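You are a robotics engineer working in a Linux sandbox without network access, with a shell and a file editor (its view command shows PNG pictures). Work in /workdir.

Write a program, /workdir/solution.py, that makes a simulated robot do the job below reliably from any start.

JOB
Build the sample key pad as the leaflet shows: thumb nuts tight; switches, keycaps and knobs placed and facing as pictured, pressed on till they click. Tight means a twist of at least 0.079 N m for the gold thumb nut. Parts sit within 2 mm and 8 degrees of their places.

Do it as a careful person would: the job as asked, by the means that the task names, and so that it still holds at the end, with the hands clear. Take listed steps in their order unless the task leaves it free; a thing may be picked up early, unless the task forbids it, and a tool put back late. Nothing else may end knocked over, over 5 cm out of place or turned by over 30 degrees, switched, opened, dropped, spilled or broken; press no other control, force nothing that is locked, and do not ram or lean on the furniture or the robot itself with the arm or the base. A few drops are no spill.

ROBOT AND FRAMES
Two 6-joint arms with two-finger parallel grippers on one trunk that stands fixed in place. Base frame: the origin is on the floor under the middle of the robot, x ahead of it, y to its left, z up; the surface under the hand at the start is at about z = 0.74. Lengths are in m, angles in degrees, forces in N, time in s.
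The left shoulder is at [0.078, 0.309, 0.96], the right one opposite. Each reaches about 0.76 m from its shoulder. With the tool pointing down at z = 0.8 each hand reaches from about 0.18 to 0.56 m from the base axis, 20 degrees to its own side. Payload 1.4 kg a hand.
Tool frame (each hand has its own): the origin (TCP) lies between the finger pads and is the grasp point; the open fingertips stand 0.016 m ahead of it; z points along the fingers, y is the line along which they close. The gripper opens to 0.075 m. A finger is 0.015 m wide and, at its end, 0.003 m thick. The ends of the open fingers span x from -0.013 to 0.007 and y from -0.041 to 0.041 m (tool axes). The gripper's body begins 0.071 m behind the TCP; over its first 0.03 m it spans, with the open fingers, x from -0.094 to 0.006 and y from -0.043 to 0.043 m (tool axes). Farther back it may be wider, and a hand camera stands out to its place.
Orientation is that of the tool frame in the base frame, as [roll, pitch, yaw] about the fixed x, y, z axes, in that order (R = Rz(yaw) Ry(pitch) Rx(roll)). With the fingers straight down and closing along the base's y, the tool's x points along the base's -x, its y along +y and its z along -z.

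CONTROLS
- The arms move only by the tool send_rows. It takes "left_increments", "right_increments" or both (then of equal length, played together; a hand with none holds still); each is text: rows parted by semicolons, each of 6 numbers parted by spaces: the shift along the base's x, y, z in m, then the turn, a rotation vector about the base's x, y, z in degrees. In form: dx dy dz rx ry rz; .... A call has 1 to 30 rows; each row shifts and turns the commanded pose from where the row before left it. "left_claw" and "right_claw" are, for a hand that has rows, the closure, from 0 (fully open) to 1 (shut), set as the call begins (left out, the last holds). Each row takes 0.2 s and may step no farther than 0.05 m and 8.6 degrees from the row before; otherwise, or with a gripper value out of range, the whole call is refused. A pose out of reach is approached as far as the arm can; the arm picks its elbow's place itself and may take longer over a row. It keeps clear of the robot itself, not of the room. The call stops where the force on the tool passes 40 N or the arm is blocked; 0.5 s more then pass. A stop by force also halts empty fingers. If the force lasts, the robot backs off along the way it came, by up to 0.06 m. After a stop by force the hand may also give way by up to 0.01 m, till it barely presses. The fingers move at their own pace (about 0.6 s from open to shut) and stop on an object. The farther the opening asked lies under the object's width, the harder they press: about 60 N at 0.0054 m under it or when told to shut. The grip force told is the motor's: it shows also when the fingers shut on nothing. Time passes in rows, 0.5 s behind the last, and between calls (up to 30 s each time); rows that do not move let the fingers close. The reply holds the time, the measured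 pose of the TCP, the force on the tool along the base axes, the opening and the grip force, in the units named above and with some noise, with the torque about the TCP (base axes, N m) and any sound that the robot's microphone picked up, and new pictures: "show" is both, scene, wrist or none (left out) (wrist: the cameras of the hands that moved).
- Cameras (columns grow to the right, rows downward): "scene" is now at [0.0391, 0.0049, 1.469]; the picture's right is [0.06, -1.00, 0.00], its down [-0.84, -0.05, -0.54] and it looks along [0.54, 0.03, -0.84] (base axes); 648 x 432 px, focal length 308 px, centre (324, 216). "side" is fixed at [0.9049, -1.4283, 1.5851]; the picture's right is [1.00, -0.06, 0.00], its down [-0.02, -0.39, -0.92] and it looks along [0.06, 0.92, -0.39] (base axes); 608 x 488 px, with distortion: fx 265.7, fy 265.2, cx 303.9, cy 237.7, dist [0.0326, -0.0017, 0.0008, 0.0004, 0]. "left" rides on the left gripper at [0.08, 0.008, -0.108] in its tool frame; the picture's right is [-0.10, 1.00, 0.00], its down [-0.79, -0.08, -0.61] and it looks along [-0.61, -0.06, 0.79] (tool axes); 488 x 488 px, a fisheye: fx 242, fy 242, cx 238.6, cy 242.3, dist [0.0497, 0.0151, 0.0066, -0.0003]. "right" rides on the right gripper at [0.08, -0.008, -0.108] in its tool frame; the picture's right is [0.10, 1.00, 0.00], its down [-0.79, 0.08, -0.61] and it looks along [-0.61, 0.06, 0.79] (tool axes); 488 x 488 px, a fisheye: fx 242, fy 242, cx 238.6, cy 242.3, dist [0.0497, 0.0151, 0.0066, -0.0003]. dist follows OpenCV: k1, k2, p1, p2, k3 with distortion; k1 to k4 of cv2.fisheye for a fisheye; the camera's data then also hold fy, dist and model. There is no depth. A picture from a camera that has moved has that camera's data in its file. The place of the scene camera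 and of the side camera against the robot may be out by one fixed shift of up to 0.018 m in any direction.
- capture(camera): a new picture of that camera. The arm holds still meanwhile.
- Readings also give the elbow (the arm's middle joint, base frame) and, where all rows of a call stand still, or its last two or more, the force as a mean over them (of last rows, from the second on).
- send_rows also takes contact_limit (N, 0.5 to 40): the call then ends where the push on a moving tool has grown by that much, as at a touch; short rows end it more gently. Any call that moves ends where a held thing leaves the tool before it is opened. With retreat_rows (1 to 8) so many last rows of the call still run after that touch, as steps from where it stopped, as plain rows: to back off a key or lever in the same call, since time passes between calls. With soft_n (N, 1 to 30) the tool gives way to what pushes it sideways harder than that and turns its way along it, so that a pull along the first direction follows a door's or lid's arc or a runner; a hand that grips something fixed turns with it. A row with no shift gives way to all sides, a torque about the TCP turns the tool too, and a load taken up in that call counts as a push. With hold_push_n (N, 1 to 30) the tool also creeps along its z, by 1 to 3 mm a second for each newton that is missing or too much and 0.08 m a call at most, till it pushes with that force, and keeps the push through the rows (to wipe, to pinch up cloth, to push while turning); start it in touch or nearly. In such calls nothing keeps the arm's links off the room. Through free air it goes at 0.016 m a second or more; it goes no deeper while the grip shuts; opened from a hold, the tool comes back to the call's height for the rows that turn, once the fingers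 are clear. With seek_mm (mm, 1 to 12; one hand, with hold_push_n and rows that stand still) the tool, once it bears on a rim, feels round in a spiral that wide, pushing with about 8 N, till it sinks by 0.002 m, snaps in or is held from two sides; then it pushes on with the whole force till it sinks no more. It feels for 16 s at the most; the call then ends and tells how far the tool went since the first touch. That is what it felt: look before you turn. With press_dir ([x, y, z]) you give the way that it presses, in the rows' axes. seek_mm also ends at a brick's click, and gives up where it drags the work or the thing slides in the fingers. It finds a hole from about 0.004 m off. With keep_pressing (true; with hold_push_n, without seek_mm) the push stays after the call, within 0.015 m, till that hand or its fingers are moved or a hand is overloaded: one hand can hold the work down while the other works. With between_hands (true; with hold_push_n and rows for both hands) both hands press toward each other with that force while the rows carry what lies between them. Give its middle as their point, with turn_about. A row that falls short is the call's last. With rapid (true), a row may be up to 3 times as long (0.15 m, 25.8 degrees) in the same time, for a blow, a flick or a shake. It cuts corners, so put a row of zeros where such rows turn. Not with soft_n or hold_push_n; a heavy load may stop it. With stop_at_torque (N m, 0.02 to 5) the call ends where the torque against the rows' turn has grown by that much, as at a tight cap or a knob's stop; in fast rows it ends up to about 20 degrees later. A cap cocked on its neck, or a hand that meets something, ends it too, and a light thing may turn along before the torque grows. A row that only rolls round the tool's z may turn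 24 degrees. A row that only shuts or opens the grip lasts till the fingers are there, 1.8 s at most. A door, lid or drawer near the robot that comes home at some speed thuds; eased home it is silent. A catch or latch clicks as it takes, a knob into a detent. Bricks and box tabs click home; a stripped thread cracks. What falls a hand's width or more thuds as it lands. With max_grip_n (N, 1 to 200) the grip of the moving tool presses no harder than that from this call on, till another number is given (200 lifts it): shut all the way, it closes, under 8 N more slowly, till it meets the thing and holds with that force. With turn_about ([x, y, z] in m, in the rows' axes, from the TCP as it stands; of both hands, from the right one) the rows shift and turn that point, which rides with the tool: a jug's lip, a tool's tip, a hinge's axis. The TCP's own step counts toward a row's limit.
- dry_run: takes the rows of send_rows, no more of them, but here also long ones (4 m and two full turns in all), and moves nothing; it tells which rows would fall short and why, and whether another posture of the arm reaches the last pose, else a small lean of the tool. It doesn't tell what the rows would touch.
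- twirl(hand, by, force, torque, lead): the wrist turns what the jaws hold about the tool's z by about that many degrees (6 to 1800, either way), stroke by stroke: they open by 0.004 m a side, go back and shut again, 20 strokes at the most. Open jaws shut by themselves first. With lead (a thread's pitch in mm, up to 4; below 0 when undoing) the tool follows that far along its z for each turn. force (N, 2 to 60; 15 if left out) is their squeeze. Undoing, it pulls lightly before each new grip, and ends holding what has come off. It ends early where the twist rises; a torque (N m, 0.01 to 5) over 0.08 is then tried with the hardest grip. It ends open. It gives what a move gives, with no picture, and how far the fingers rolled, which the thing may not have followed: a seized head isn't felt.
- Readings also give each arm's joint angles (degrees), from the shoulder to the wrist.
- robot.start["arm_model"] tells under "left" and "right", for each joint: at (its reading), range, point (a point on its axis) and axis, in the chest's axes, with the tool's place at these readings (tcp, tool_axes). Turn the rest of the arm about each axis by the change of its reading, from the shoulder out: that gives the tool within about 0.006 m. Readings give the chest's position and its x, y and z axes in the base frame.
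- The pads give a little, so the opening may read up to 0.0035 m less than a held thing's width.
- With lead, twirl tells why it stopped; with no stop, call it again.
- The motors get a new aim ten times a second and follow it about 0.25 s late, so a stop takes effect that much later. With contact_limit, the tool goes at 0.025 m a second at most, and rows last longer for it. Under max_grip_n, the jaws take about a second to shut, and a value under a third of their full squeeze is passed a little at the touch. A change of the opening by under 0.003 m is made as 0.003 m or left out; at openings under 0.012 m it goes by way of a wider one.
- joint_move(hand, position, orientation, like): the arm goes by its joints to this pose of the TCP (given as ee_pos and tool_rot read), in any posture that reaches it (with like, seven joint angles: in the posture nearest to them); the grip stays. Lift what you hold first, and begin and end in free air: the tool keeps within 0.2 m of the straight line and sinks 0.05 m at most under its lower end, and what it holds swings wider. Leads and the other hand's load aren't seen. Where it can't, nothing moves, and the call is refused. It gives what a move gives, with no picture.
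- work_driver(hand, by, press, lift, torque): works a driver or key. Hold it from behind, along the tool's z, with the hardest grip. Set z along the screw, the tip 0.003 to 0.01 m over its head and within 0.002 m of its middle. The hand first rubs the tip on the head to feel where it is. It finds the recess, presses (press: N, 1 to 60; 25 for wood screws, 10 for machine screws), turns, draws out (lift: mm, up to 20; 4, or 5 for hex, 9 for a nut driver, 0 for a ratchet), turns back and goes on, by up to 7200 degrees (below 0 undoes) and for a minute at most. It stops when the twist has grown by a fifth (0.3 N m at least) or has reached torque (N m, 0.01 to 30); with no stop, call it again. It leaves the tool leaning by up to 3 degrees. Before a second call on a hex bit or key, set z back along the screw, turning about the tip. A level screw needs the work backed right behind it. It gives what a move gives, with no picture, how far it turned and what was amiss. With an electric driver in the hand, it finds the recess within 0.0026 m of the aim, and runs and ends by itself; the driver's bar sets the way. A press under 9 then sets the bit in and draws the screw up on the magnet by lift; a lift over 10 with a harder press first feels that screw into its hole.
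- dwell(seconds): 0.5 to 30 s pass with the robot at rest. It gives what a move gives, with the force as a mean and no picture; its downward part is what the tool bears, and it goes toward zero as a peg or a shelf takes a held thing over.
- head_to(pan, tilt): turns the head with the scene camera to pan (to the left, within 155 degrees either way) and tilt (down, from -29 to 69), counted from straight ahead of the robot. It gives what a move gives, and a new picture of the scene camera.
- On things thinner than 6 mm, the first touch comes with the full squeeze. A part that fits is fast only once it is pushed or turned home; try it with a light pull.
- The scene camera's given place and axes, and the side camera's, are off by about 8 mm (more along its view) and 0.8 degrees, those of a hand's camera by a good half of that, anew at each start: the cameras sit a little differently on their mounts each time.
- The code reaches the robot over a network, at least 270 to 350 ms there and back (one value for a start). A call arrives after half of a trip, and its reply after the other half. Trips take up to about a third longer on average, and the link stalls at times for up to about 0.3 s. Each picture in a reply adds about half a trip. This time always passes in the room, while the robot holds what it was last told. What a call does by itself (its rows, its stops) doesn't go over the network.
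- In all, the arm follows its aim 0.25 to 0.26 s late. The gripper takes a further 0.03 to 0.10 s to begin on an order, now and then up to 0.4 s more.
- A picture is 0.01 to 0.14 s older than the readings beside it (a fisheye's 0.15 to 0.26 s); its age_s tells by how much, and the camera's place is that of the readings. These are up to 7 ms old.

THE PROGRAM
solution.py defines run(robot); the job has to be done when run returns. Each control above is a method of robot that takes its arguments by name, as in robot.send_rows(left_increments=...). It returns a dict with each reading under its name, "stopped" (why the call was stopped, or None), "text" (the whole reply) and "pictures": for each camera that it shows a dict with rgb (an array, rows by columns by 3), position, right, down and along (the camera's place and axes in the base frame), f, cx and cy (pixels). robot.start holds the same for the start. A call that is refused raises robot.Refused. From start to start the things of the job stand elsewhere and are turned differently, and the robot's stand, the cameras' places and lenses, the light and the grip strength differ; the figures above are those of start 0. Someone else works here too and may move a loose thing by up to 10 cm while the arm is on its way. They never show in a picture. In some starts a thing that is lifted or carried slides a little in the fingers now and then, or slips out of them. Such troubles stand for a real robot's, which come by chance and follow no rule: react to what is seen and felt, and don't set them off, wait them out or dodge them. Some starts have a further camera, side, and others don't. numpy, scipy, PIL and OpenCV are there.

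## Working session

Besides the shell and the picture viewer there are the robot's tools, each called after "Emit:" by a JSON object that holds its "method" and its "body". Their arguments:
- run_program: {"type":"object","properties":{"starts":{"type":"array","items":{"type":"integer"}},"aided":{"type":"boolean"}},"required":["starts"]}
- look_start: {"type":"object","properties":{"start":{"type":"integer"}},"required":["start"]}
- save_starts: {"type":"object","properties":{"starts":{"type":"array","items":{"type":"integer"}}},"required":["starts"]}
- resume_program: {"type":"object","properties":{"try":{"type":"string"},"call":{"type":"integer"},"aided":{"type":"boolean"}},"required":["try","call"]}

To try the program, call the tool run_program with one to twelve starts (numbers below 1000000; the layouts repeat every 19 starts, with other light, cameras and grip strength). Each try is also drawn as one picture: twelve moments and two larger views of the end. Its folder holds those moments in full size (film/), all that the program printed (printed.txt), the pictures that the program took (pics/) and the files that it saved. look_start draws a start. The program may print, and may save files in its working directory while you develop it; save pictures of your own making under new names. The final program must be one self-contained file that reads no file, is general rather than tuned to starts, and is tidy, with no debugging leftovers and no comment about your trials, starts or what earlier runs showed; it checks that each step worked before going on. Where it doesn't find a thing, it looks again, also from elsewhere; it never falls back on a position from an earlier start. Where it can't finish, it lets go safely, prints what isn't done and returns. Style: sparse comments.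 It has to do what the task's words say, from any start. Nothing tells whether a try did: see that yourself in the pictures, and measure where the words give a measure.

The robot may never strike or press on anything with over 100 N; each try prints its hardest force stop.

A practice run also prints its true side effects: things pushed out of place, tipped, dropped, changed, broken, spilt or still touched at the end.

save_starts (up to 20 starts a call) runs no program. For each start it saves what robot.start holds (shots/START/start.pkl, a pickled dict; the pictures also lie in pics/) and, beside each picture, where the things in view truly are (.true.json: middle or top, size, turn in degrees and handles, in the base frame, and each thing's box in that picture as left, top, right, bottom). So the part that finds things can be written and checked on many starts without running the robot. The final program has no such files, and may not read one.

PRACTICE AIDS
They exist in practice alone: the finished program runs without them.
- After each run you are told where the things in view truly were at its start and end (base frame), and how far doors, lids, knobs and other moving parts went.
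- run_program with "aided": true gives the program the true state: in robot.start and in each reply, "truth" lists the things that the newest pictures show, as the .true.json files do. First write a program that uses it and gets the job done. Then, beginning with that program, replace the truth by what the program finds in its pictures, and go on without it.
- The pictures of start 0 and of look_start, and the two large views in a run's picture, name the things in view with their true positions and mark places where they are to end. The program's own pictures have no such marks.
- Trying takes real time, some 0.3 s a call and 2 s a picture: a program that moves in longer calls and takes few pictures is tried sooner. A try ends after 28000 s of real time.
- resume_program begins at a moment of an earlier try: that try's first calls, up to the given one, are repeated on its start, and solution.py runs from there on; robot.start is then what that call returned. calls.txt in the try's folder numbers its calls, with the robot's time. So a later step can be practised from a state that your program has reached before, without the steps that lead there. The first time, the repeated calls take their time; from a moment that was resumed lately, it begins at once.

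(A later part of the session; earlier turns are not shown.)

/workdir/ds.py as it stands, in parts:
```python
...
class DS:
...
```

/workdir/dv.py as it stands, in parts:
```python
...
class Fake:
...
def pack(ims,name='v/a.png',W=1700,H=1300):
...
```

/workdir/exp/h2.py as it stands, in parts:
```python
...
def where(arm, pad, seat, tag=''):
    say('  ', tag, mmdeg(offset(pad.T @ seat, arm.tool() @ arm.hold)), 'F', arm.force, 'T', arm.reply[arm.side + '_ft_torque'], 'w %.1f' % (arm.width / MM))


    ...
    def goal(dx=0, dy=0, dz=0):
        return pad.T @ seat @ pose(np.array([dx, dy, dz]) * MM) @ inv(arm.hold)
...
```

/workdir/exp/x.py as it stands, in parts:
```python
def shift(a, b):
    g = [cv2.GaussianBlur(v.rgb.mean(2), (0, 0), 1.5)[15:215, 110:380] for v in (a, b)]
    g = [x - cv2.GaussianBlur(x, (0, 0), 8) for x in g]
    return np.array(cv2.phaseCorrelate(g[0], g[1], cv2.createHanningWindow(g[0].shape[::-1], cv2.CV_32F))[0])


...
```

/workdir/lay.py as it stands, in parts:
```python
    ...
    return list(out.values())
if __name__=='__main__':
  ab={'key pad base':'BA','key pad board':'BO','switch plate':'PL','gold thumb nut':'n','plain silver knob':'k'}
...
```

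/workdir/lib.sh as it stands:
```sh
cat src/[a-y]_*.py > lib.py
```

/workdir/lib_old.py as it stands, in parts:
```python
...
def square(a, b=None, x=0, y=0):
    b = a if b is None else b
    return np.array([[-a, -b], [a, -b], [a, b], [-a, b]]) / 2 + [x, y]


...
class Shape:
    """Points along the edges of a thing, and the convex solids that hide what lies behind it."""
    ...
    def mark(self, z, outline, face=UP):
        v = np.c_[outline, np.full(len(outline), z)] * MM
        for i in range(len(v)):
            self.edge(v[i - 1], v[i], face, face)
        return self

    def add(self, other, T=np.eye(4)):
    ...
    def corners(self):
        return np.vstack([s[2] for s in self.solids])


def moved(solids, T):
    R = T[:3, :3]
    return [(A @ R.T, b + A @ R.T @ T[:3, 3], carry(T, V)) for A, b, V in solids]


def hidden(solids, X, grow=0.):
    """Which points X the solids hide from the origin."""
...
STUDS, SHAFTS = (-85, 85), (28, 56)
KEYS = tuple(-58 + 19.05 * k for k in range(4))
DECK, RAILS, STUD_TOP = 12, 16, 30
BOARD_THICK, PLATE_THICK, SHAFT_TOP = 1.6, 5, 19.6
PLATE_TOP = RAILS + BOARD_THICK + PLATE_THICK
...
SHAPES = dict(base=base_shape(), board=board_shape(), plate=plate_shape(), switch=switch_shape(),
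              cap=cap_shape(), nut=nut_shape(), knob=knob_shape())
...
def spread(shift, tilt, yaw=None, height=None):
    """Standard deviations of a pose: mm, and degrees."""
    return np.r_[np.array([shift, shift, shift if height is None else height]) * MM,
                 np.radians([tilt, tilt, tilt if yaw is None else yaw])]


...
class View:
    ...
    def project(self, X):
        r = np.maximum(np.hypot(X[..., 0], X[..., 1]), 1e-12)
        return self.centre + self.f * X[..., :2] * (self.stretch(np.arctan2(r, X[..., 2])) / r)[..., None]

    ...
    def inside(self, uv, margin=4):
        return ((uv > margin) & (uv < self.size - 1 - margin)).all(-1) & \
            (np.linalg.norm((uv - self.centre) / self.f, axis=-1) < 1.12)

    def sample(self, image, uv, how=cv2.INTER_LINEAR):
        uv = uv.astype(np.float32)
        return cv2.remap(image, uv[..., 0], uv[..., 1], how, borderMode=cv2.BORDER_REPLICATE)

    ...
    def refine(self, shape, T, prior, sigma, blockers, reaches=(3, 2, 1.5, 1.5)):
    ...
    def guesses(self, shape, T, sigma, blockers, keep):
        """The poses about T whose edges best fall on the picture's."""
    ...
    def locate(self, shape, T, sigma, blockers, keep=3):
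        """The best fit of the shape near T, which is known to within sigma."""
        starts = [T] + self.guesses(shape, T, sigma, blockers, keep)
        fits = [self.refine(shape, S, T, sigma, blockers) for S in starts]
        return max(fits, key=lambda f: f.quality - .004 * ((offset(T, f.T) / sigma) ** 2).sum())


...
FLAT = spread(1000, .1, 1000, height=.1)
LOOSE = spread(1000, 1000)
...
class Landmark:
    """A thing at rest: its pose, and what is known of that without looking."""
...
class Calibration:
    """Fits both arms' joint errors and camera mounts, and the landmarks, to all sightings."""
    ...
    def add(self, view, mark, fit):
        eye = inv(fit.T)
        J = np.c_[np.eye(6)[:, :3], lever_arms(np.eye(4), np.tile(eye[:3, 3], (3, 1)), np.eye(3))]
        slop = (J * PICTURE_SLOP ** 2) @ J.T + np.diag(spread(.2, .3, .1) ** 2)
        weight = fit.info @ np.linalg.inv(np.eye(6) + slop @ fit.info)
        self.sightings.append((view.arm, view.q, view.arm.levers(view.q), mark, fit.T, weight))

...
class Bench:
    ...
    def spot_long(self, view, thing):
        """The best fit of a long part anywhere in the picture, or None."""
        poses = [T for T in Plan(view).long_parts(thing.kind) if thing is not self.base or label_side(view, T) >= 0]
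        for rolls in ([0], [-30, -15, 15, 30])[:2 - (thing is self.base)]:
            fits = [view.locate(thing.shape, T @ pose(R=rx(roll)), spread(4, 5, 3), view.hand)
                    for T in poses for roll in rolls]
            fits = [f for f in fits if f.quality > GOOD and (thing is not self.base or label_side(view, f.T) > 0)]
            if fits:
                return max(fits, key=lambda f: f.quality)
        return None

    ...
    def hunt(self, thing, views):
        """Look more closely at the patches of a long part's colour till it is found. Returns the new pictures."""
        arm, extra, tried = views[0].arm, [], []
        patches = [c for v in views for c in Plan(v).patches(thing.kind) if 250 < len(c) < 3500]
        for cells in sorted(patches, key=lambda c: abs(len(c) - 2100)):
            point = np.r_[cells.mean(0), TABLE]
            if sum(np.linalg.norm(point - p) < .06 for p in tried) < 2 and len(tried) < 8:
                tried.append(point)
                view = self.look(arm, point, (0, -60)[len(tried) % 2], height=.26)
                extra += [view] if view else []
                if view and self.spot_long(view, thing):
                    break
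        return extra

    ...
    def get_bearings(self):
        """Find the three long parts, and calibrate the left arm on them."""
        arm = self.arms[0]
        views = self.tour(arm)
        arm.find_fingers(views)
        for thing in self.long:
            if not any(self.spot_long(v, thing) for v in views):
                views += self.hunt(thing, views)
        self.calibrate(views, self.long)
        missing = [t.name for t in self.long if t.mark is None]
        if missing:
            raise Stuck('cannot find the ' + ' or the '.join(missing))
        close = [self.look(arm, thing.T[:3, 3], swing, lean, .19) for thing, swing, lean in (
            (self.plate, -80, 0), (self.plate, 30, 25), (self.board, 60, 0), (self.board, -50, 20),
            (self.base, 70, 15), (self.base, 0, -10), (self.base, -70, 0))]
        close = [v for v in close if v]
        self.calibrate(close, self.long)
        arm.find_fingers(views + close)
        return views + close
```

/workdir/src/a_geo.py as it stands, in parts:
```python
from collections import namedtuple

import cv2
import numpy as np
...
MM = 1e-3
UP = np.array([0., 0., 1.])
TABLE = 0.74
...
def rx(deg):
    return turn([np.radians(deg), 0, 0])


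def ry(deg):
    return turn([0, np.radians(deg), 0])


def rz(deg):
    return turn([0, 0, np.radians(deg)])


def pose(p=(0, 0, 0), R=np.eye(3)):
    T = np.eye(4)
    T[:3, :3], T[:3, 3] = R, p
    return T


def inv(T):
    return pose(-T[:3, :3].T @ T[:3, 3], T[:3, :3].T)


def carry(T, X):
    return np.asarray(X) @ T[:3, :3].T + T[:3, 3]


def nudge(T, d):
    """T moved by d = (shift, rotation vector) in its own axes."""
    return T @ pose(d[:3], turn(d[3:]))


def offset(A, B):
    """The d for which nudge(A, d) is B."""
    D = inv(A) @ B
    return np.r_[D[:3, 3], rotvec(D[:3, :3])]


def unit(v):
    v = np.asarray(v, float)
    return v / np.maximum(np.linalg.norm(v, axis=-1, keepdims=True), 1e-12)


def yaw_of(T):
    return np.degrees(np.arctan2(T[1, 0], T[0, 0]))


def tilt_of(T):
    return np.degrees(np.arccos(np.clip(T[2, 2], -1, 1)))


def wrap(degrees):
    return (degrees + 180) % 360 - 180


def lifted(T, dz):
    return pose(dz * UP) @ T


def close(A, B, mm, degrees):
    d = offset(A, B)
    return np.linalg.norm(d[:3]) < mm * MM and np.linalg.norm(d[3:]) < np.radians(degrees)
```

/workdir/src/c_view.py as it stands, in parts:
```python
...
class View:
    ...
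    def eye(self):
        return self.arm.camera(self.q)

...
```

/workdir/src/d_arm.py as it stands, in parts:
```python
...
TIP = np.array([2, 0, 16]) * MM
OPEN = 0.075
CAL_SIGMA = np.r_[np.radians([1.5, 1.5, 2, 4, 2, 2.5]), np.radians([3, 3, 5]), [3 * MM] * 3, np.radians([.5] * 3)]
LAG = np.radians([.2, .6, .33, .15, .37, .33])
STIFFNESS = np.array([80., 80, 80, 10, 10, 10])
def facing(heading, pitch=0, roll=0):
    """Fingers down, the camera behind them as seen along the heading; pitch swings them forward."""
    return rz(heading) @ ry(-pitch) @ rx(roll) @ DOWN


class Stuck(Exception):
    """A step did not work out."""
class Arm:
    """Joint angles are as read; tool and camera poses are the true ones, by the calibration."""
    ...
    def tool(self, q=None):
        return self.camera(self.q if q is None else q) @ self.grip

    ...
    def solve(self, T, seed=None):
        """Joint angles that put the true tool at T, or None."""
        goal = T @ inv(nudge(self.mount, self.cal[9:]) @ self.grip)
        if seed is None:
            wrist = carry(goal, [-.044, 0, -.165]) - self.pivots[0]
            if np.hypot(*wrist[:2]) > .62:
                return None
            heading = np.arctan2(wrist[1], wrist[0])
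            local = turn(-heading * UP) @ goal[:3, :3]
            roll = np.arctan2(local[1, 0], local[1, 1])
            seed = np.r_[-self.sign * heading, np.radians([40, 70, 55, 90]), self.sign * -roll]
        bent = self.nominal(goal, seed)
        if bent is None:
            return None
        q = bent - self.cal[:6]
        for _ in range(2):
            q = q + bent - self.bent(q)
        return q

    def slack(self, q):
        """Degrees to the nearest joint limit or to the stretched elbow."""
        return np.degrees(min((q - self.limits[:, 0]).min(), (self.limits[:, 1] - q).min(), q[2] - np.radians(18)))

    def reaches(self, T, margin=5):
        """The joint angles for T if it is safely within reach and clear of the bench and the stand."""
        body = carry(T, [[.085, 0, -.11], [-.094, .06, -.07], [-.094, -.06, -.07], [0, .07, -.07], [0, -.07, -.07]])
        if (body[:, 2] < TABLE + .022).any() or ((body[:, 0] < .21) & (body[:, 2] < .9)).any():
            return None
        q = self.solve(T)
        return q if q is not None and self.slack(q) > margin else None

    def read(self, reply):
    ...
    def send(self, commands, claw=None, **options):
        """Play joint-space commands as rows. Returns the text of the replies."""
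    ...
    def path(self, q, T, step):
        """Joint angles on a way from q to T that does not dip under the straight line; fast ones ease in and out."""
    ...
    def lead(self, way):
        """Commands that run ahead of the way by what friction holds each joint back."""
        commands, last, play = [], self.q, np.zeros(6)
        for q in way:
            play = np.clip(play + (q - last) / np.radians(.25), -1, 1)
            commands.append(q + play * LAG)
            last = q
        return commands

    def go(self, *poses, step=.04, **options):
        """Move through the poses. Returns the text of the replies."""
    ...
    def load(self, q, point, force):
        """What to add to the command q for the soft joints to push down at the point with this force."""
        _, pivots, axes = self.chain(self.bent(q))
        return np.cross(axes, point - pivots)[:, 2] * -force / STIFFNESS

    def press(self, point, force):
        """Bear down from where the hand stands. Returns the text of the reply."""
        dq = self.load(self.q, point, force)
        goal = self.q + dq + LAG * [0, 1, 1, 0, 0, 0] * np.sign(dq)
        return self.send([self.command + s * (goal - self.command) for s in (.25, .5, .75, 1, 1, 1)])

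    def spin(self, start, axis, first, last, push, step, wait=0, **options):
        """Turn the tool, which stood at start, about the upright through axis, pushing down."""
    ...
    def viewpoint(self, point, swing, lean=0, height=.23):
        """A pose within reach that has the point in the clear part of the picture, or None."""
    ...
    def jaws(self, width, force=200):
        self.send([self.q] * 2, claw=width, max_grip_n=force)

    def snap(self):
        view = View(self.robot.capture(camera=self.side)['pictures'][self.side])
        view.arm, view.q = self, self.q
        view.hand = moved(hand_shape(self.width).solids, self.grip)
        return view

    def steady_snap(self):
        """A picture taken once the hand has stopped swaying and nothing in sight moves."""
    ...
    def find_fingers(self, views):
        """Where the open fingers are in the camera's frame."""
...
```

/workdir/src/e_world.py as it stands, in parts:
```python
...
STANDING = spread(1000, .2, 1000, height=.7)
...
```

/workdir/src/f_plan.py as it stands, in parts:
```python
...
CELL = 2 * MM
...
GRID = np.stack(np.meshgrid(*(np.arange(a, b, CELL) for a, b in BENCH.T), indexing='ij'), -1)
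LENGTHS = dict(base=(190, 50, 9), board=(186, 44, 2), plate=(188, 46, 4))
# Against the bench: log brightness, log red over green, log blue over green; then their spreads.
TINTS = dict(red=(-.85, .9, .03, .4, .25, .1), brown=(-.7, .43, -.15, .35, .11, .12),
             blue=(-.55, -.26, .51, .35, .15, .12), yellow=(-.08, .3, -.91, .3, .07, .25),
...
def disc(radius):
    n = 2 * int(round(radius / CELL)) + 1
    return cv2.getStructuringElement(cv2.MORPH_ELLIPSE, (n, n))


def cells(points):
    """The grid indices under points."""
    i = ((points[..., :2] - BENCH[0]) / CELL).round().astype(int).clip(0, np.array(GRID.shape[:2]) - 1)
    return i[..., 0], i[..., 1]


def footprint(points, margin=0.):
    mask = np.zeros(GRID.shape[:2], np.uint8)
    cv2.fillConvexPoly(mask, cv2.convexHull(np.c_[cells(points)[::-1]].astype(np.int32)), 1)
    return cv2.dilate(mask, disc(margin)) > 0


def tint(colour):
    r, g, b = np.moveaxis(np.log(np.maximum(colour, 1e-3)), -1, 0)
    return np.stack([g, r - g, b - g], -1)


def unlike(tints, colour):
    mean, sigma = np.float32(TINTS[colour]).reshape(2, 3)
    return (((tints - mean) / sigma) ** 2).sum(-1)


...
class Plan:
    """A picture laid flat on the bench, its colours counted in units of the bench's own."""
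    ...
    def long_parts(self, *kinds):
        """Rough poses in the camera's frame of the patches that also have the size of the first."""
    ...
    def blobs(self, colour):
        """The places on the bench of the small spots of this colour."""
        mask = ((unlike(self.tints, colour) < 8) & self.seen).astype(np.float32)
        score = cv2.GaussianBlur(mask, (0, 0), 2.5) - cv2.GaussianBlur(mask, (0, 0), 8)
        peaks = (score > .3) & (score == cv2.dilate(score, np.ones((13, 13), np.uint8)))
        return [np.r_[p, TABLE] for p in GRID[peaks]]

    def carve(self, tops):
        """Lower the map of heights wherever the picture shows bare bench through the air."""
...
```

View /workdir/v/a.png

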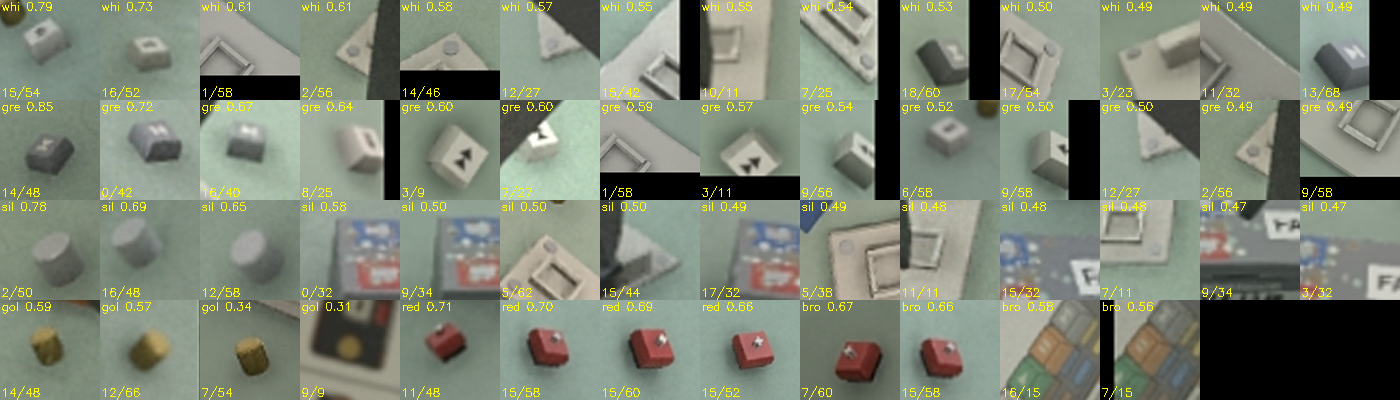

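```bash
cd /workdir && export OMP_NUM_THREADS=1 OPENBLAS_NUM_THREADS=1 && cat > src/f_things.py <<'E'


# ---------------------------------------------------------------- the parts

ARROW = np.array([[0, -3.4], [1, 0], [0, 3.4]])
SYMBOLS = dict(white=[ARROW * [-4.5, 1] + [x, 0] for x in (0, 4.3)], green=[ARROW * [6.8, 1] - [2.9, 0]],
               orange=[square(2.5, 6.8, x) for x in (-1.95, 1.95)],
               grey=[ARROW * [5.9, 1] - [3.6, 0], square(2, 6.8, 2.7)])
SWITCHES, CAPS = ('red', 'brown', 'blue', 'yellow'), ('white', 'green', 'orange', 'grey')
FACE = np.stack(np.meshgrid(*[np.linspace(-5.5, 5.5, 23)] * 2), -1)
# In mm: the heights of its middle, of the fingertips on it and of its top, and its width where it is gripped.
# In degrees: the turn between grips, and the tilts at which it can lie. In N: its weight.
Kind = namedtuple('Kind', 'middle tips top width period rests weight')
KINDS = dict(base=Kind(7, 2.5, DECK, 50, 180, [0], 5.7), board=Kind(5, 2.2, BOARD_THICK, 12, 90, [0], .3),
             plate=Kind(3, .5, PLATE_THICK, 46, 180, [0], .6), nut=Kind(7.5, 4.5, 13.8, 13.5, 15, [0, 90, 180], 0),
             switch=Kind(7.5, 6.5, 10.8, 15.4, 90, [0, 76, 90, 145], 0),
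             cap=Kind(5.5, 3.5, 10.5, 18, 90, [0, 90, 180], 0), knob=Kind(8, 5, 16, 18, 15, [0, 90, 180], 0))
GRIP_SPOTS = dict(base=(0, -20, 20), board=SHAFTS, plate=(0, -20, 20))


def upright(T, z=TABLE):
    return pose([T[0, 3], T[1, 3], z], rz(yaw_of(T)))


def colours(view, T, points):
    """The picture's colours at points of a thing (mm), and whether the hand leaves each in sight."""
    X = carry(T, np.asarray(points, float) * MM)
    uv = view.project(X)
    shown = view.inside(uv) & ~hidden(view.hand, X, MM)
    return view.sample(view.rgb, uv[:, None])[:, 0], shown


def label_side(view, T):
    """Above zero if the base's white label shows where this pose has it, below if it shows opposite."""
    spots = np.array([[x, -22, DECK] for x in range(-72, -25, 4)])
    (a, seen_a), (b, seen_b) = (colours(view, T, spots * [s, s, 1]) for s in (1, -1))
    white = [np.median(c[s, 2] / (c[s, 0] + 1)) > .6 if s.sum() > 2 else None for c, s in ((a, seen_a), (b, seen_b))]
    return sum(sign * (2 * w - 1) for sign, w in zip((1, -1), white) if w is not None)


def symbol(colour):
    image = np.zeros((89, 89), np.float32)
    for outline in SYMBOLS[colour]:
        cv2.fillConvexPoly(image, (outline * 8 + 44).round().astype(np.int32), -1 if colour == 'white' else 1)
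    return cv2.GaussianBlur(image, (0, 0), 5)[::4, ::4].ravel()


class Thing:
    """A part. T is where it lies (None if unknown or in a hand); seat is its place on the base, once fitted."""

    def __init__(self, kind, colour=None):
        self.kind, self.colour, self.name = kind, colour, (colour + ' ' if colour else '') + kind
        self.shape, self.spec, self.long = SHAPES[kind], KINDS[kind], kind in LENGTHS
        self.corners, self.middle = self.shape.corners(), self.spec.middle * MM * UP
        self.outline = self.shape.points[::7 if self.long else 12]
        self.opening = (self.spec.width + (16 if self.spec.width > 20 else 11)) * MM
        self.T = self.mark = self.seat = None
        self.missed, self.decoys = [], []

    @property
    def place(self):
        return carry(self.T, self.middle)

    @property
    def tipped(self):
        return not self.long and tilt_of(self.T) > 30

    def rests(self, T):
        self.T = T
        if self.kind in ('board', 'plate') or self.tipped:
            self.mark = Landmark(T, LOOSE)
        else:
            self.mark = Landmark(upright(T), FLAT if self.long else STANDING)

    def lying(self, point, R):
        """The pose with this turn in which it lies at the point."""
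        return pose(point - [*(R @ self.middle)[:2], (self.corners @ R[2]).min()], R)

    def seen(self, view, fit):
        """Its pose by a fit. A picture hardly tells how far a small part is, so that is taken to lie on the bench."""
        T = view.eye @ fit.T
        ray = carry(T, self.middle) - view.eye[:3, 3]
        return T if self.long else pose(ray / ray[2] * (TABLE - carry(T, self.corners)[:, 2].min())) @ T

    def judge(self, plan, fit):
        """How well a fit bears out this small part. Turns a keycap's fit the way its symbol points."""
        view = plan.view
        inner = (self.corners[::1 + len(self.corners) // 30] - self.middle) / MM
        c, shown = colours(view, fit.T, self.middle / MM + np.vstack([inner * s for s in (.4, .6, .75)]))
        if shown.mean() < .5 or fit.count < 20:
            return 0
        t = tint((np.median(c[shown], 0) + 4) / plan.bench)
        score = fit.quality - .02 * unlike(t, self.colour)
        if self.kind == 'switch':
            return score - .3 * (min(SWITCHES, key=lambda colour: unlike(t, colour)) != self.colour)
        if tilt_of(plan.eye @ fit.T) > 30:
            return score - .04
        face = np.dstack([FACE, np.full((23, 23), self.spec.top)]).reshape(-1, 3)
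        c, shown = colours(view, fit.T, face * ([1, 1, 1] if self.kind == 'cap' else [.7, .7, 1]))
        if shown.mean() < .8:
            return 0
        light = np.log(c[:, 2] + 10)
        if self.kind != 'cap':
            return score + .1 - min(.5, 2.5 * light[shown].std())
        turns = [np.rot90(np.arange(23 * 23).reshape(23, 23), -k).ravel() for k in range(4)]
        match = [np.corrcoef(light[shown], symbol(self.colour)[i][shown])[0, 1]
                 for i in turns[:2 if self.colour == 'orange' else 4]]
        fit.T = fit.T @ pose(R=rz(90 * np.argmax(match)))
        return score + .8 * (np.nan_to_num(max(match)) - .8)

    def identify(self, plan, point, tilts):
        """The score and the fit of this small part near the point, however it is turned."""
        fits = []
        for tilt in tilts:
            sigma = spread(3, 7) if tilt else spread(3, .3, 8, 1.5)
            for yaw in range(0, 360, 20) if tilt % 180 else range(0, self.spec.period, 23):
                T = inv(plan.eye) @ self.lying(point, rz(yaw) @ ry(tilt))
                fit = plan.view.locate(self.shape, T, sigma, plan.view.hand, 1 if tilt else 2)
                fits.append((self.judge(plan, fit), fit))
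        return max(fits, key=lambda f: f[0])

    def grips(self, T):
        """The tool poses, in its own frame, in which to grip it when it lies at T; each with a cost."""
        tipped = not self.long and tilt_of(T) > 30
        middle, level = self.middle, np.eye(4)
        if tipped:
            place = carry(T, self.middle)
            middle = (place[2] - TABLE) * UP
            level = inv(T) @ pose(place - middle, rz(yaw_of(T @ pose(R=rz(90))) - 90))
        spots = GRIP_SPOTS.get(self.kind, [0])
        for x, heading, pitch, roll in product(spots, range(0, 360, 180 if tipped else self.spec.period),
                                               (0, 15, 30, 45, -15, -30), (0, -7, 7) if self.spec.width > 20 else [0]):
            R = facing(heading, pitch, roll)
            low = (self.spec.tips if self.long or not (pitch or tipped) else 2.5) * MM
            low -= min(R[2, 0] * corner for corner in (4.5 * MM, -7.3 * MM))
            tip = middle + [x * MM, 0, 0] + R[:, 2] * (low - middle[2]) / R[2, 2]
            yield .3 * abs(pitch) + .5 * abs(x - spots[0]) + 4 * abs(roll), level @ pose(tip - R @ TIP, R)

    def raised(self, P, height):
        """The tool pose P, drawn back off it."""
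        return pose(height * (self.T[:3, 2] if self.long else UP)) @ P
E
cat > src/g_bench.py <<'E'


# ---------------------------------------------------------------- finding things

SURVEY = [(.40, .32, .91, 0, 0, 0), (.52, .38, .91, 0, 15, 0), (.56, .22, .91, -10, 25, 0),
          (.50, .04, .90, -80, 0, 20), (.36, -.02, .89, -80, 0, 0), (.38, .12, .89, -10, 0, -10)]
GOOD = .62


def hand_points(width):
    """Points on the fingers, on the gripper's body and on its camera, in the tool frame."""
    rings = ((16, -5.3, 2.7), (8, -11.4, 4.2), (0, -17.4, 5.6), (-11, -25.6, 7.6), (-30, -32.7, 14.8), (-50, -58, 22))
    fingers = [(x, side * (width / MM / 2 + out), z) for z, far, thick in rings
               for x in np.linspace(far, 6.5, 5) for out in (0, thick) for side in (-1, 1)]
    body = list(product(range(-94, 10, 17), range(-45, 46, 15), [-71]))
    return np.array(fingers + body + list(product((45, 65, 85), (-25, 0, 25), (-95, -125)))) * MM


class Bench:
    """What is known of the bench, and the looking and moving about that tell it."""

    def __init__(self, robot):
        self.arms, self.ready = [Arm(robot, 'left'), Arm(robot, 'right')], []
        self.calibration = Calibration(self.arms)
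        self.base, self.board, self.plate = self.long = [Thing(kind) for kind in LENGTHS]
        self.small = [Thing('cap', c) for c in CAPS] + [Thing('switch', c) for c in SWITCHES] + \
            [Thing(*kind) for kind in (('nut', 'gold'), ('knob', 'silver')) * 2]
        self.tops = np.where(GRID[..., 0] < .18, .13, .08).astype(np.float32)

    def lying_about(self, but=None):
        return [t for t in self.long + self.small if t.T is not None and t is not but]

    def solids(self, view, things):
        return [s for t in things for s in moved(t.shape.solids, inv(view.eye) @ t.T)]

    def heights(self, but=None):
        """How high things stand over each cell: the parts as known, all else as carved out of the pictures."""
        for thing in self.lying_about():
            if not thing.long or abs(thing.T[2, 3] - TABLE) < .004 and tilt_of(thing.T) < 3:
                self.tops[footprint(carry(thing.T, thing.corners), .008 if thing.long else .011)] = 0
        parts = np.zeros_like(self.tops)
        bodies = [carry(t.T, s[2]) for t in self.lying_about(but) for s in t.shape.solids]
        for V in sorted(bodies, key=lambda V: V[:, 2].max()):
            cv2.fillConvexPoly(parts, grid_hull(V), max(V[:, 2].max() - TABLE, .002))
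        return np.maximum(parts, self.tops)

    def travel(self, arm, T, claw=None):
        """Up, across and down to T, no higher than what is on the way calls for. The other arm makes room."""
        self.park(self.arms[arm is self.arms[0]])
        self.cross(arm, T, claw)

    def cross(self, arm, T, claw=None):
        tops = TABLE + cv2.dilate(self.heights(), disc(.01))
        points = hand_points(max(arm.width, claw or 0))
        if arm.held:
            points = np.vstack([points, carry(arm.hold, arm.held.outline)])
        for attempt in range(3):
            now, way = arm.tool(), [T]
            if np.hypot(*(T - now)[:2, 3]) > .015 or np.linalg.norm(offset(now, T)[3:]) > .15:
                for level in TABLE + np.arange(.04, .2, .012):
                    a, b = arm.above(now, level), arm.above(T, level)
                    start = arm.solve(a, arm.q)
                    X = np.array([carry(arm.tool(q), points) for q in arm.path(arm.q if start is None else start, b, .03)])
                    if (X[..., 2] - tops[cells(X)]).min() > .012:
                        break
                way = [S for S, end in ((a, now), (b, T)) if not close(S, end, 2, 1)] + way
            try:
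                return arm.go(*way, step=.04 / (1 + attempt), claw=claw)
            except Stuck:
                if attempt == 2 or not arm.stopped or arm.dropped():
                    raise

    def park(self, arm):
        T = pose([.26, arm.sign * .42, .97], facing(arm.sign * 20))
        if np.linalg.norm((arm.tool() - T)[:3, 3]) > .04:
            self.cross(arm, T)

    def tour(self, arm):
        views = []
        for x, y, z, heading, pitch, roll in SURVEY:
            T = pose([x, y * arm.sign, z], facing(heading * arm.sign, pitch, roll * arm.sign))
            if arm.reaches(T) is not None:
                self.travel(arm, T, None if arm.held else OPEN)
                views.append(arm.steady_snap())
        return views

    def look(self, arm, point, swing=0, lean=0, height=.23):
        """A list with a picture of the point, or none if the arm has no such view of it."""
        T = arm.viewpoint(point, swing, lean, height)
        if T is None:
            return []
        self.travel(arm, T, None if arm.held else OPEN)
        return [arm.steady_snap()]

    def spot_long(self, view, thing):
        """The best fit of a long part anywhere in the picture, or None."""
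        bare = thing is self.base and self.board.seat is None
        kinds = LENGTHS if thing is self.base and not bare else [thing.kind]
        poses = [T for T in Plan(view).long_parts(*kinds) if not bare or label_side(view, T) >= 0]
        for rolls in ([0], [-30, -15, 15, 30])[:2 - (thing is self.base)]:
            fits = [view.locate(thing.shape, T @ pose(R=rx(roll)), spread(4, 5, 3, 4 if len(kinds) == 1 else 10), view.hand)
                    for T in poses for roll in rolls]
            fits = [f for f in fits if f.quality > (GOOD if len(kinds) == 1 else .5)
                    and (not bare or label_side(view, f.T) > 0)]
            if fits:
                return max(fits, key=lambda f: f.quality)
        return None

    def spot_small(self, views, things, least=GOOD, reach=.33, tipped=False):
        """Look for these small parts at the spots of their colours, nearest first."""
        spots, tried = [], []
        for view in views:
            plan = Plan(view, 7 * MM, self.solids(view, [t for t in self.long if t.T is not None]))
            spots += [(np.linalg.norm(point - plan.eye[:3, 3]), strength, plan, colour, point)
                      for colour in {t.colour for t in things} for strength, point in plan.blobs(colour)]
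        for far, _, plan, colour, point in sorted(spots, key=lambda s: s[0] - .3 * s[1]):
            thing = next((t for t in things if t.colour == colour and t.T is None), None)
            if thing is None or far > reach or sum(c == colour and apart(p, point) < .012 for c, p in tried) > 1:
                continue
            others = [t.place for t in self.small if t.T is not None]
            if any(apart(p, point) < .01 for p in others + thing.decoys) or len(tried) > (12 if tipped else 150):
                continue
            tried.append((colour, point))
            score, fit = thing.identify(plan, point, thing.spec.rests if tipped else [0])
            T = thing.seen(plan.view, fit)
            if score > least - .06 * (thing.kind == 'switch') and all(apart(p, T[:3, 3]) > .012 for p in others):
                thing.rests(T)

    def recalibrate(self, rounds=2, scale=12):
        self.calibration.solve(rounds, scale)
        for thing in self.lying_about():
            thing.T = thing.mark.T

    def calibrate(self, views, gate):
        """Find the long parts in the pictures and fit the arms' errors to them. One off by the gate has been moved."""
        things, seen = [t for t in self.long if t.seat is None], set()
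        for view in views:
            for thing in things:
                fit = self.spot_long(view, thing)
                if fit:
                    if thing.T is None or not close(thing.T, view.eye @ fit.T, gate, 15):
                        thing.rests(view.eye @ fit.T)
                    self.calibration.add(view, thing.mark, fit)
                    seen.add((view, thing))
        for scale in (1e4, 300):
            self.recalibrate(2, scale)
        for sigma in (spread(4, 1.5), spread(2, .7)):
            for view, thing in product(views, things):
                if thing.T is not None and (view, thing) not in seen:
                    fit = view.locate(thing.shape, inv(view.eye) @ thing.T, sigma, view.hand)
                    if fit.quality > GOOD and fit.count > 100:
                        self.calibration.add(view, thing.mark, fit)
                        seen.add((view, thing))
            self.recalibrate(3)

    def survey(self, views):
        """Find the small parts in the pictures, fit the arms' errors to them too, and map what else stands about."""
        seen = set()
        for sigma in (spread(4, .5, 5, 2), spread(2, .3, 4, 1)):
            self.spot_small(views, [t for t in self.small if t.T is None and t.seat is None])
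            for view, thing in product(views, self.lying_about()):
                if not thing.long and (view, thing) not in seen and np.linalg.norm(thing.place - view.eye[:3, 3]) < .3:
                    fit = view.locate(thing.shape, inv(view.eye) @ thing.T, sigma, view.hand, 2)
                    if fit.quality > .55 and fit.count > 60:
                        self.calibration.add(view, thing.mark, fit)
                        seen.add((view, thing))
            self.recalibrate(3)
        for view in views:
            Plan(view).carve(self.tops)

    def hunt(self, thing, views):
        """Look more closely at the patches of a long part's colour till it is found. Returns the new pictures."""
        extra, tried = [], []
        patches = [(c, v.arm) for v in views for c in Plan(v).patches(thing.kind) if 250 < len(c) < 3500]
        for patch, arm in sorted(patches, key=lambda p: abs(len(p[0]) - 2100)):
            point = np.r_[patch.mean(0), TABLE]
            if sum(apart(point, p) < .06 for p in tried) < 2 and len(tried) < 8:
                tried.append(point)
                extra += self.look(arm, point, (0, -60)[len(tried) % 2], height=.26)
                if extra and self.spot_long(extra[-1], thing):
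                    break
        return extra

    def get_bearings(self, arm):
        """Look over this arm's side of the bench and calibrate the arm on what lies there."""
        views = self.tour(arm)
        arm.find_fingers(views)
        for thing in self.long:
            if thing.T is None and thing.seat is None and not any(self.spot_long(v, thing) for v in views):
                views += self.hunt(thing, views)
        self.calibrate(views, 55)
        looks = [(self.plate, -80, 0), (self.plate, 30, 25), (self.board, 60, 0), (self.board, -50, 20),
                 (self.base, 70, 15), (self.base, 0, -10), (self.base, -70, 0), (self.base, -30, 25)]
        near = [v for thing, swing, lean in looks if thing.T is not None and apart(thing.place, arm.pivots[0]) < .66
                for v in self.look(arm, thing.place, swing, lean, .19)]
        self.calibrate(near, 30)
        arm.find_fingers(views + near)
        self.survey(views + near)
        self.ready.append(arm)

    def spot(self, views, thing, thorough):
        """Whether a thing that was lost shows in these pictures."""
        for view in views:
            Plan(view).carve(self.tops)
            fit = thing.long and self.spot_long(view, thing)
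            if fit:
                thing.rests(view.eye @ fit.T)
        for least, tipped in ((GOOD, False), (GOOD, True), (.5, False), (.5, True))[:4 if thorough else 2]:
            if thing.T is None and not thing.long:
                self.spot_small(views, [thing], least, .4, tipped)
        return thing.T is not None

    def search(self, thing, last=None):
        """Find a thing: near where it was last, else anywhere on the bench, and again from other sides."""
        thing.T = None
        arms = [arm for arm in self.ready if arm.held] or self.ready
        if last is not None:
            arm = min(arms, key=lambda arm: apart(arm.pivots[0], last))
            for swing, height in ((0, .22), (70, .26), (-70, .26)):
                if self.spot(self.look(arm, last, swing, 0, height), thing, False):
                    return
        for arm in arms:
            views = self.tour(arm)
            if self.spot(views + (self.hunt(thing, views) if thing.long else []), thing, False):
                return
        for arm, x in product(arms, (.3, .47, .64)):
            views = [v for y in (.44, .26, .08) for v in self.look(arm, np.array([x, y * arm.sign, TABLE]), 60 - 200 * y)]
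            if self.spot(views, thing, True):
                return
        raise Stuck('cannot find the ' + thing.name)

    def see(self, view, thing, sigma):
        """A fit of the thing near where it is believed to be."""
        near = [t for t in self.lying_about(thing) if t.long or apart(t.place, thing.place) < .12]
        if thing.tipped or thing in (self.board, self.plate):
            sigma = np.r_[[sigma[0]] * 3, [sigma[5]] * 3]
        return view.locate(thing.shape, inv(view.eye) @ thing.T, sigma, view.hand + self.solids(view, near))

    def confirm(self, arm, thing):
        """Look at the thing under the hand till a picture bears out the one before. Returns whether it is there."""
        misses = 0
        while misses < 4:
            view = arm.snap()
            fit = self.see(view, thing, spread(4, .4, 3 if thing.long else 6, 1.5))
            score = fit.quality
            if not thing.long:
                plan = Plan(view)
                score = thing.judge(plan, fit)
                for tilts in ([0], thing.spec.rests[1:])[:misses]:
                    if score < .55:
                        score, fit = max((score, fit), thing.identify(plan, thing.place * [1, 1, 0] + TABLE * UP, tilts),
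                                         key=lambda f: f[0])
            misses += 1
            if score > .55 - .05 * misses:
                T = thing.seen(view, fit)
                if close(thing.T, T, 4, 6):
                    if not close(thing.mark.T, T, 7, 8):
                        thing.rests(T)
                    self.calibration.add(view, thing.mark, fit)
                    self.recalibrate(1)
                    thing.T = thing.seen(view, fit)
                    return True
                thing.T, misses = T, misses - .5
                misses = int(np.ceil(misses))
        return False
E
python3 - <<'E'
def sub(f,a,b):
    s=open(f).read(); assert s.count(a)==1,(f,a,s.count(a)); open(f,'w').write(s.replace(a,b))
sub('src/g_bench.py','''        misses = 0
        while misses < 4:
''','''        for misses in range(4):
''')
sub('src/g_bench.py','''            misses += 1
            if score > .55 - .05 * misses:''','''            if score > .5 - .04 * misses:''')
sub('src/g_bench.py','''                thing.T, misses = T, misses - .5
                misses = int(np.ceil(misses))
''','''                thing.T = T
''')
sub('src/a_geo.py','from collections import namedtuple\n','from collections import namedtuple\nfrom itertools import product\n')
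open('src/a_geo.py','a').write('''

def apart(a, b):
    """The distance of two points as seen from above."""
    return np.hypot(a[0] - b[0], a[1] - b[1])
''')
sub('src/f_plan.py','''def footprint(points, margin=0.):
    mask = np.zeros(GRID.shape[:2], np.uint8)
    cv2.fillConvexPoly(mask, cv2.convexHull(np.c_[cells(points)[::-1]].astype(np.int32)), 1)
    return''','''def grid_hull(points):
    return cv2.convexHull(np.c_[cells(points)[::-1]].astype(np.int32))


def footprint(points, margin):
    mask = cv2.fillConvexPoly(np.zeros(GRID.shape[:2], np.uint8), grid_hull(points), 1)
    return''')
sub('src/f_plan.py','''        """The places on the bench of the small spots of this colour."""''','''        """The strength and the place on the bench of each small spot of this colour."""''')
sub('src/f_plan.py',"return [np.r_[p, TABLE] for p in GRID[peaks]]","return [(s, np.r_[p, TABLE]) for s, p in zip(score[peaks], GRID[peaks])]")
sub('src/f_plan.py',"red=(-.85, .9, .03, .4, .25, .1), brown=(-.7, .43, -.15, .35, .11, .12)","red=(-.85, .85, .03, .4, .25, .06), brown=(-.7, .43, -.15, .35, .1, .1)")
f='src/d_arm.py'
sub(f,'''            commands.append(q + play * LAG)
''','''            commands.append(q + play * LAG)
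            if self.held and self.held.spec.weight:
                commands[-1] -= self.load(q, carry(self.tool(q), self.hold[:3, 3]), self.held.spec.weight)
''')
sub(f,'''    def snap(self):
''','''    def dropped(self):
        return self.held is not None and self.width < (self.held.spec.width - 4.5) * MM

    def snap(self):
''')
E
cat > src/h_hands.py <<'E'


# ---------------------------------------------------------------- picking up and putting down

ANCHORS = np.array([[.36, .24], [.36, -.24], [.41, 0], [.45, .15], [.45, -.15], [.3, .38], [.3, -.38]])
SPOTS = GRID[40:200:4, 40:-40:4].reshape(-1, 2)


def room_map(blocked):
    """The distance of each cell from the nearest blocked one."""
    return cv2.distanceTransform((~blocked).astype(np.uint8), cv2.DIST_L2, 3) * CELL


class Handler(Bench):
    """Gets things into a hand, by way of a free spot on the bench where one grip will not do."""

    def __init__(self, robot):
        super().__init__(robot)
        self.reserved = np.zeros(GRID.shape[:2], bool)

    def clash_meter(self, thing):
        """A function that tells how badly the hand, opened for the thing, runs into others at a pose."""
        tops, points = self.heights(thing), hand_points(thing.opening)
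        maps = [(TABLE + cv2.dilate(tops, disc(margin)), weight) for margin, weight in ((.002, 6), (.006, 1))]

        def clash(P):
            X = carry(P, points)
            return sum(weight * max(0, (tops[cells(X)] - X[:, 2]).max() / MM) for tops, weight in maps)
        return clash

    def holds(self, thing, T, clash, goal_for=None):
        """(cost, arm, grip) for each way to grip the thing at T, or only those that suit a goal."""
        for (cost, G), arm in product(thing.grips(T), self.ready):
            P = T @ G
            if goal_for and goal_for(arm, G) is None:
                continue
            q = arm.reaches(P)
            if q is not None and arm.reaches(lifted(P, .028), 2) is not None:
                missed = sum(close(P, M, 8, 10) for M in thing.missed)
                yield cost + clash(P) + .5 * max(0, 25 - arm.slack(q)) + 60 * missed, arm, G

    def landings(self, thing, tilt):
        """Free places on the bench for the thing with this tilt, turned every way."""
        room = room_map((self.heights(thing) > 0) | self.reserved)
        for yaw in range(0, 360, 15 if thing.long else 30):
            T = thing.lying(TABLE * UP, rz(yaw) @ ry(tilt))
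            free = room[cells(SPOTS[:, None] + carry(T, thing.outline)[:, :2])].min(1)
            merits = np.minimum(free, .03) - .12 * np.linalg.norm(SPOTS - ANCHORS[:, None], axis=2)
            for k in set(np.where(free > .008, merits, -9).argmax(1)):
                if free[k] > .008:
                    yield (.03 - min(free[k], .03)) / MM, pose([*SPOTS[k], 0]) @ T

    def staging(self, thing, holds, clash, goal_for=None):
        """(arm, grip, place) to put the thing where a grip suits the goal, or at least to stand it up further."""
        tilt = tilt_of(thing.T) if thing.T is not None and thing.tipped else 0
        for rest, lean in product([r for r in thing.spec.rests if r < tilt - 40] or [0], (0, 12, 22)[:1 + 2 * (tilt > 0)]):
            best, later = (np.inf,), {}
            landings = list(self.landings(thing, rest + lean))
            for (cost, arm, G), (k, (tight, T)) in product(holds[:40], enumerate(landings)):
                P = T @ G
                cost += tight + 60 * apart(T[:3, 3], thing.place if thing.T is not None else arm.tool()[:3, 3])
                if cost + later.get(k, 0) > best[0] - 3 or not arm.may_reach(P):
                    continue
                cost += clash(P)
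                if cost > best[0] - 3 or arm.reaches(P, 8) is None or arm.reaches(lifted(P, .025)) is None:
                    continue
                if goal_for and not tilt and k not in later:
                    later[k] = min((h[0] for h in islice(self.holds(thing, T, clash, goal_for), 4)), default=np.inf)
                best = min(best, (cost + later.get(k, 0), arm, G, T), key=lambda b: b[0])
            if best[0] < np.inf:
                return best
        return np.inf, None, None, None

    def plan(self, thing, goal_for):
        """(arm, grip, place on the way or None) for the thing's next move."""
        clash = self.clash_meter(thing)
        holds = sorted(self.holds(thing, thing.T, clash), key=lambda h: h[0])
        direct = next((h for h in holds if goal_for and not thing.tipped and goal_for(*h[1:]) is not None), (np.inf,))
        if holds and direct[0] > holds[0][0] + 40:
            staged = self.staging(thing, holds, clash, goal_for)
            if staged[0] + 30 < direct[0]:
                return staged[1:]
        if direct[0] == np.inf:
            raise Stuck('no hand can get at the ' + thing.name)
        return direct[1], direct[2], None

    def fetch(self, thing, goal_for=None):
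        """Get the thing into a hand so that goal_for(arm, grip) has a goal for it. Without that, only move it aside."""
        for _ in range(12):
            if thing.T is None:
                self.search(thing)
            arm, G, landing = self.plan(thing, goal_for)
            if self.pick(arm, thing, G):
                if landing is None:
                    return arm, goal_for(arm, G)
                self.put(arm, landing)
                if goal_for is None:
                    return arm, landing
        raise Stuck('cannot get hold of the ' + thing.name)

    def pick(self, arm, thing, G):
        """Returns whether the thing is in the hand; if not, where it lies has been seen anew."""
        planned = thing.T
        self.travel(arm, thing.raised(planned @ G, .026), thing.opening)
        if not self.confirm(arm, thing):
            thing.decoys = thing.decoys[-2:] + [thing.place] * any(apart(thing.place, M[:3, 3]) < .01 for M in thing.missed)
            thing.missed.append(thing.T)
            self.search(thing, thing.place)
            return False
        if not close(planned, thing.T, 8, 8):
            return False
        aim = np.zeros(3)
        for _ in range(4):
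            P = thing.T @ G
            arm.go(thing.raised(P, .012), pose(aim) @ P, step=.004)
            view = arm.snap()
            fit = self.see(view, thing, spread(1.5, .3, 2, .7))
            if fit.quality < .3:
                break
            thing.T = thing.seen(view, fit)
            miss = carry(thing.T @ G, TIP) - carry(arm.tool(), TIP)
            if abs(miss[2]) < (1 if thing.kind == 'switch' else 1.5) * MM and np.hypot(*miss[:2]) < 2.5 * MM:
                if self.grip(arm, thing, G):
                    return True
                break
            aim += .6 * (carry(P, TIP) - carry(arm.tool(), TIP)).clip(-.003, .003)
        thing.missed.append(P)
        arm.jaws(thing.opening)
        arm.go(thing.raised(P, .026), step=.008)
        return False

    def grip(self, arm, thing, G):
        """Shut the fingers, which centre and square the thing, and lift it."""
        error = offset(np.eye(4), inv(arm.tool()) @ thing.T @ G) * [1, 0, 1, 0, 1, 0]
        arm.jaws(0)
        if not -3.5 < arm.width / MM - thing.spec.width < 1.5:
            return False
        self.heights()
        away = thing.raised(arm.tool(), .022)
        arm.held, arm.hold, thing.T = thing, nudge(np.eye(4), error) @ inv(G), None
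        arm.go(away, step=.008)
        self.see_held(arm.snap())
        return True

    def see_held(self, view):
        """See how the thing sits in the fingers now. Returns its solids in the camera's frame."""
        arm, thing = view.arm, view.arm.held
        if arm.dropped():
            raise Stuck('the %s slipped out' % thing.name)
        sigmas = (spread(1.5, 1.5), spread(4, 6)) if thing.long else (spread(1.2, .8, 1.5, .4), spread(2.5, 6, 3, 1))
        fit, slid = (view.locate(thing.shape, arm.grip @ arm.hold, sigma, view.hand) for sigma in sigmas)
        fit = slid if slid.quality > fit.quality + .1 else fit
        if fit.quality > .33:
            arm.hold = inv(arm.grip) @ fit.T
        return moved(thing.shape.solids, arm.grip @ arm.hold)

    def let_go(self, arm):
        thing, arm.held = arm.held, None
        arm.send([arm.q] * 2)
        arm.jaws(thing.opening)
        arm.go(lifted(arm.tool(), .026), step=.008)

    def put(self, arm, T):
        thing = arm.held
        self.travel(arm, lifted(T @ inv(arm.hold), .018))
        self.see_held(arm.snap())
        arm.go(lifted(T @ inv(arm.hold), .008), lifted(T @ inv(arm.hold), -.005), step=.004)
        there = arm.tool() @ arm.hold
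        if there[2, 3] - T[2, 3] > .006:
            self.tops[footprint(carry(T, thing.corners), .004)] = .02
            raise Stuck('something is in the way of the ' + thing.name)
        self.let_go(arm)
        rest = min(thing.spec.rests, key=lambda r: abs(r - tilt_of(T)))
        thing.rests(thing.lying(carry(there, thing.middle) * [1, 1, 0] + TABLE * UP,
                                rz(yaw_of(there @ pose(R=rz(90))) - 90) @ ry(rest)))
        if not self.confirm(arm, thing):
            self.search(thing, thing.place)

    def recover(self):
        """After a mishap: put down what a hand still holds, and find what it has lost."""
        for arm in self.arms:
            thing = arm.held
            if arm.dropped():
                arm.held = None
                self.search(thing, carry(arm.tool(), TIP) * [1, 1, 0] + TABLE * UP)
            elif thing:
                arm.go(arm.above(arm.tool(), arm.tool()[2, 3] + .02), step=.008)
                landing = self.staging(thing, [(0, arm, inv(arm.hold))], self.clash_meter(thing))[3]
                if landing is None:
                    raise Stuck('no room to put down the ' + thing.name)
                self.put(arm, landing)
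E
python3 - <<'E'
def sub(f,a,b):
    s=open(f).read(); assert s.count(a)==1,(f,a,s.count(a)); open(f,'w').write(s.replace(a,b))
sub('/workdir/src/a_geo.py','import product','import islice, product')
sub('/workdir/src/d_arm.py','''    def reaches(self, T, margin=5):
        """The joint angles for T if it is safely within reach and clear of the bench and the stand."""
        body = carry(T, [[.085, 0, -.11], [-.094, .06, -.07], [-.094, -.06, -.07], [0, .07, -.07], [0, -.07, -.07]])
        if (body[:, 2] < TABLE + .022).any() or ((body[:, 0] < .21) & (body[:, 2] < .9)).any():
            return None
        q = self.solve(T)
''','''    def may_reach(self, T):
        """Whether the hand at T is clear of the bench and the stand, and not plainly too far off or turned too far."""
        body = carry(T, BODY)
        wrist = body[0] - self.pivots[0]
        return body[:, 2].min() > TABLE + .022 and not ((body[:, 0] < .21) & (body[:, 2] < .9)).any() and \\
            np.hypot(*wrist[:2]) < .56 and unit(wrist[:2]) @ unit(T[1::-1, 1] * [1, -1]) > -.8

    def reaches(self, T, margin=5):
        """The joint angles for T if it is safely within reach."""
        q = self.solve(T) if self.may_reach(T) else None
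''')
sub('/workdir/src/d_arm.py','OPEN = 0.075\n','''OPEN = 0.075
BODY = np.array([[-44, 0, -165], [85, 0, -110], [-94, 60, -70], [-94, -60, -70], [0, 70, -70], [0, -70, -70]]) * MM
''')
sub('/workdir/src/d_arm.py',"wrist = carry(goal, [-.044, 0, -.165]) - self.pivots[0]\n            if np.hypot(*wrist[:2]) > .62:\n                return None\n","wrist = carry(goal, BODY[0]) - self.pivots[0]\n")
E
cat > src/i_job.py <<'E'


# ---------------------------------------------------------------- building the key pad

# In mm: the heights on the base at which a part sits home and at which it meets the rim of its place,
# how far off it is set on that rim to feel its height, and how near it has to be to go in.
Mate = namedtuple('Mate', 'home rim aside play')
MATES = dict(board=Mate(RAILS, STUD_TOP, 0, .9), plate=Mate(RAILS + BOARD_THICK, STUD_TOP, 0, .9),
             nut=Mate(PLATE_TOP, STUD_TOP, 4.5, .9), switch=Mate(18.6, PLATE_TOP, 4, .9),
             cap=Mate(30, 33.3, 5, 1.2), knob=Mate(24.6, 36, 5.5, .8))
SWING, STROKES = 104, 11


class Hole:
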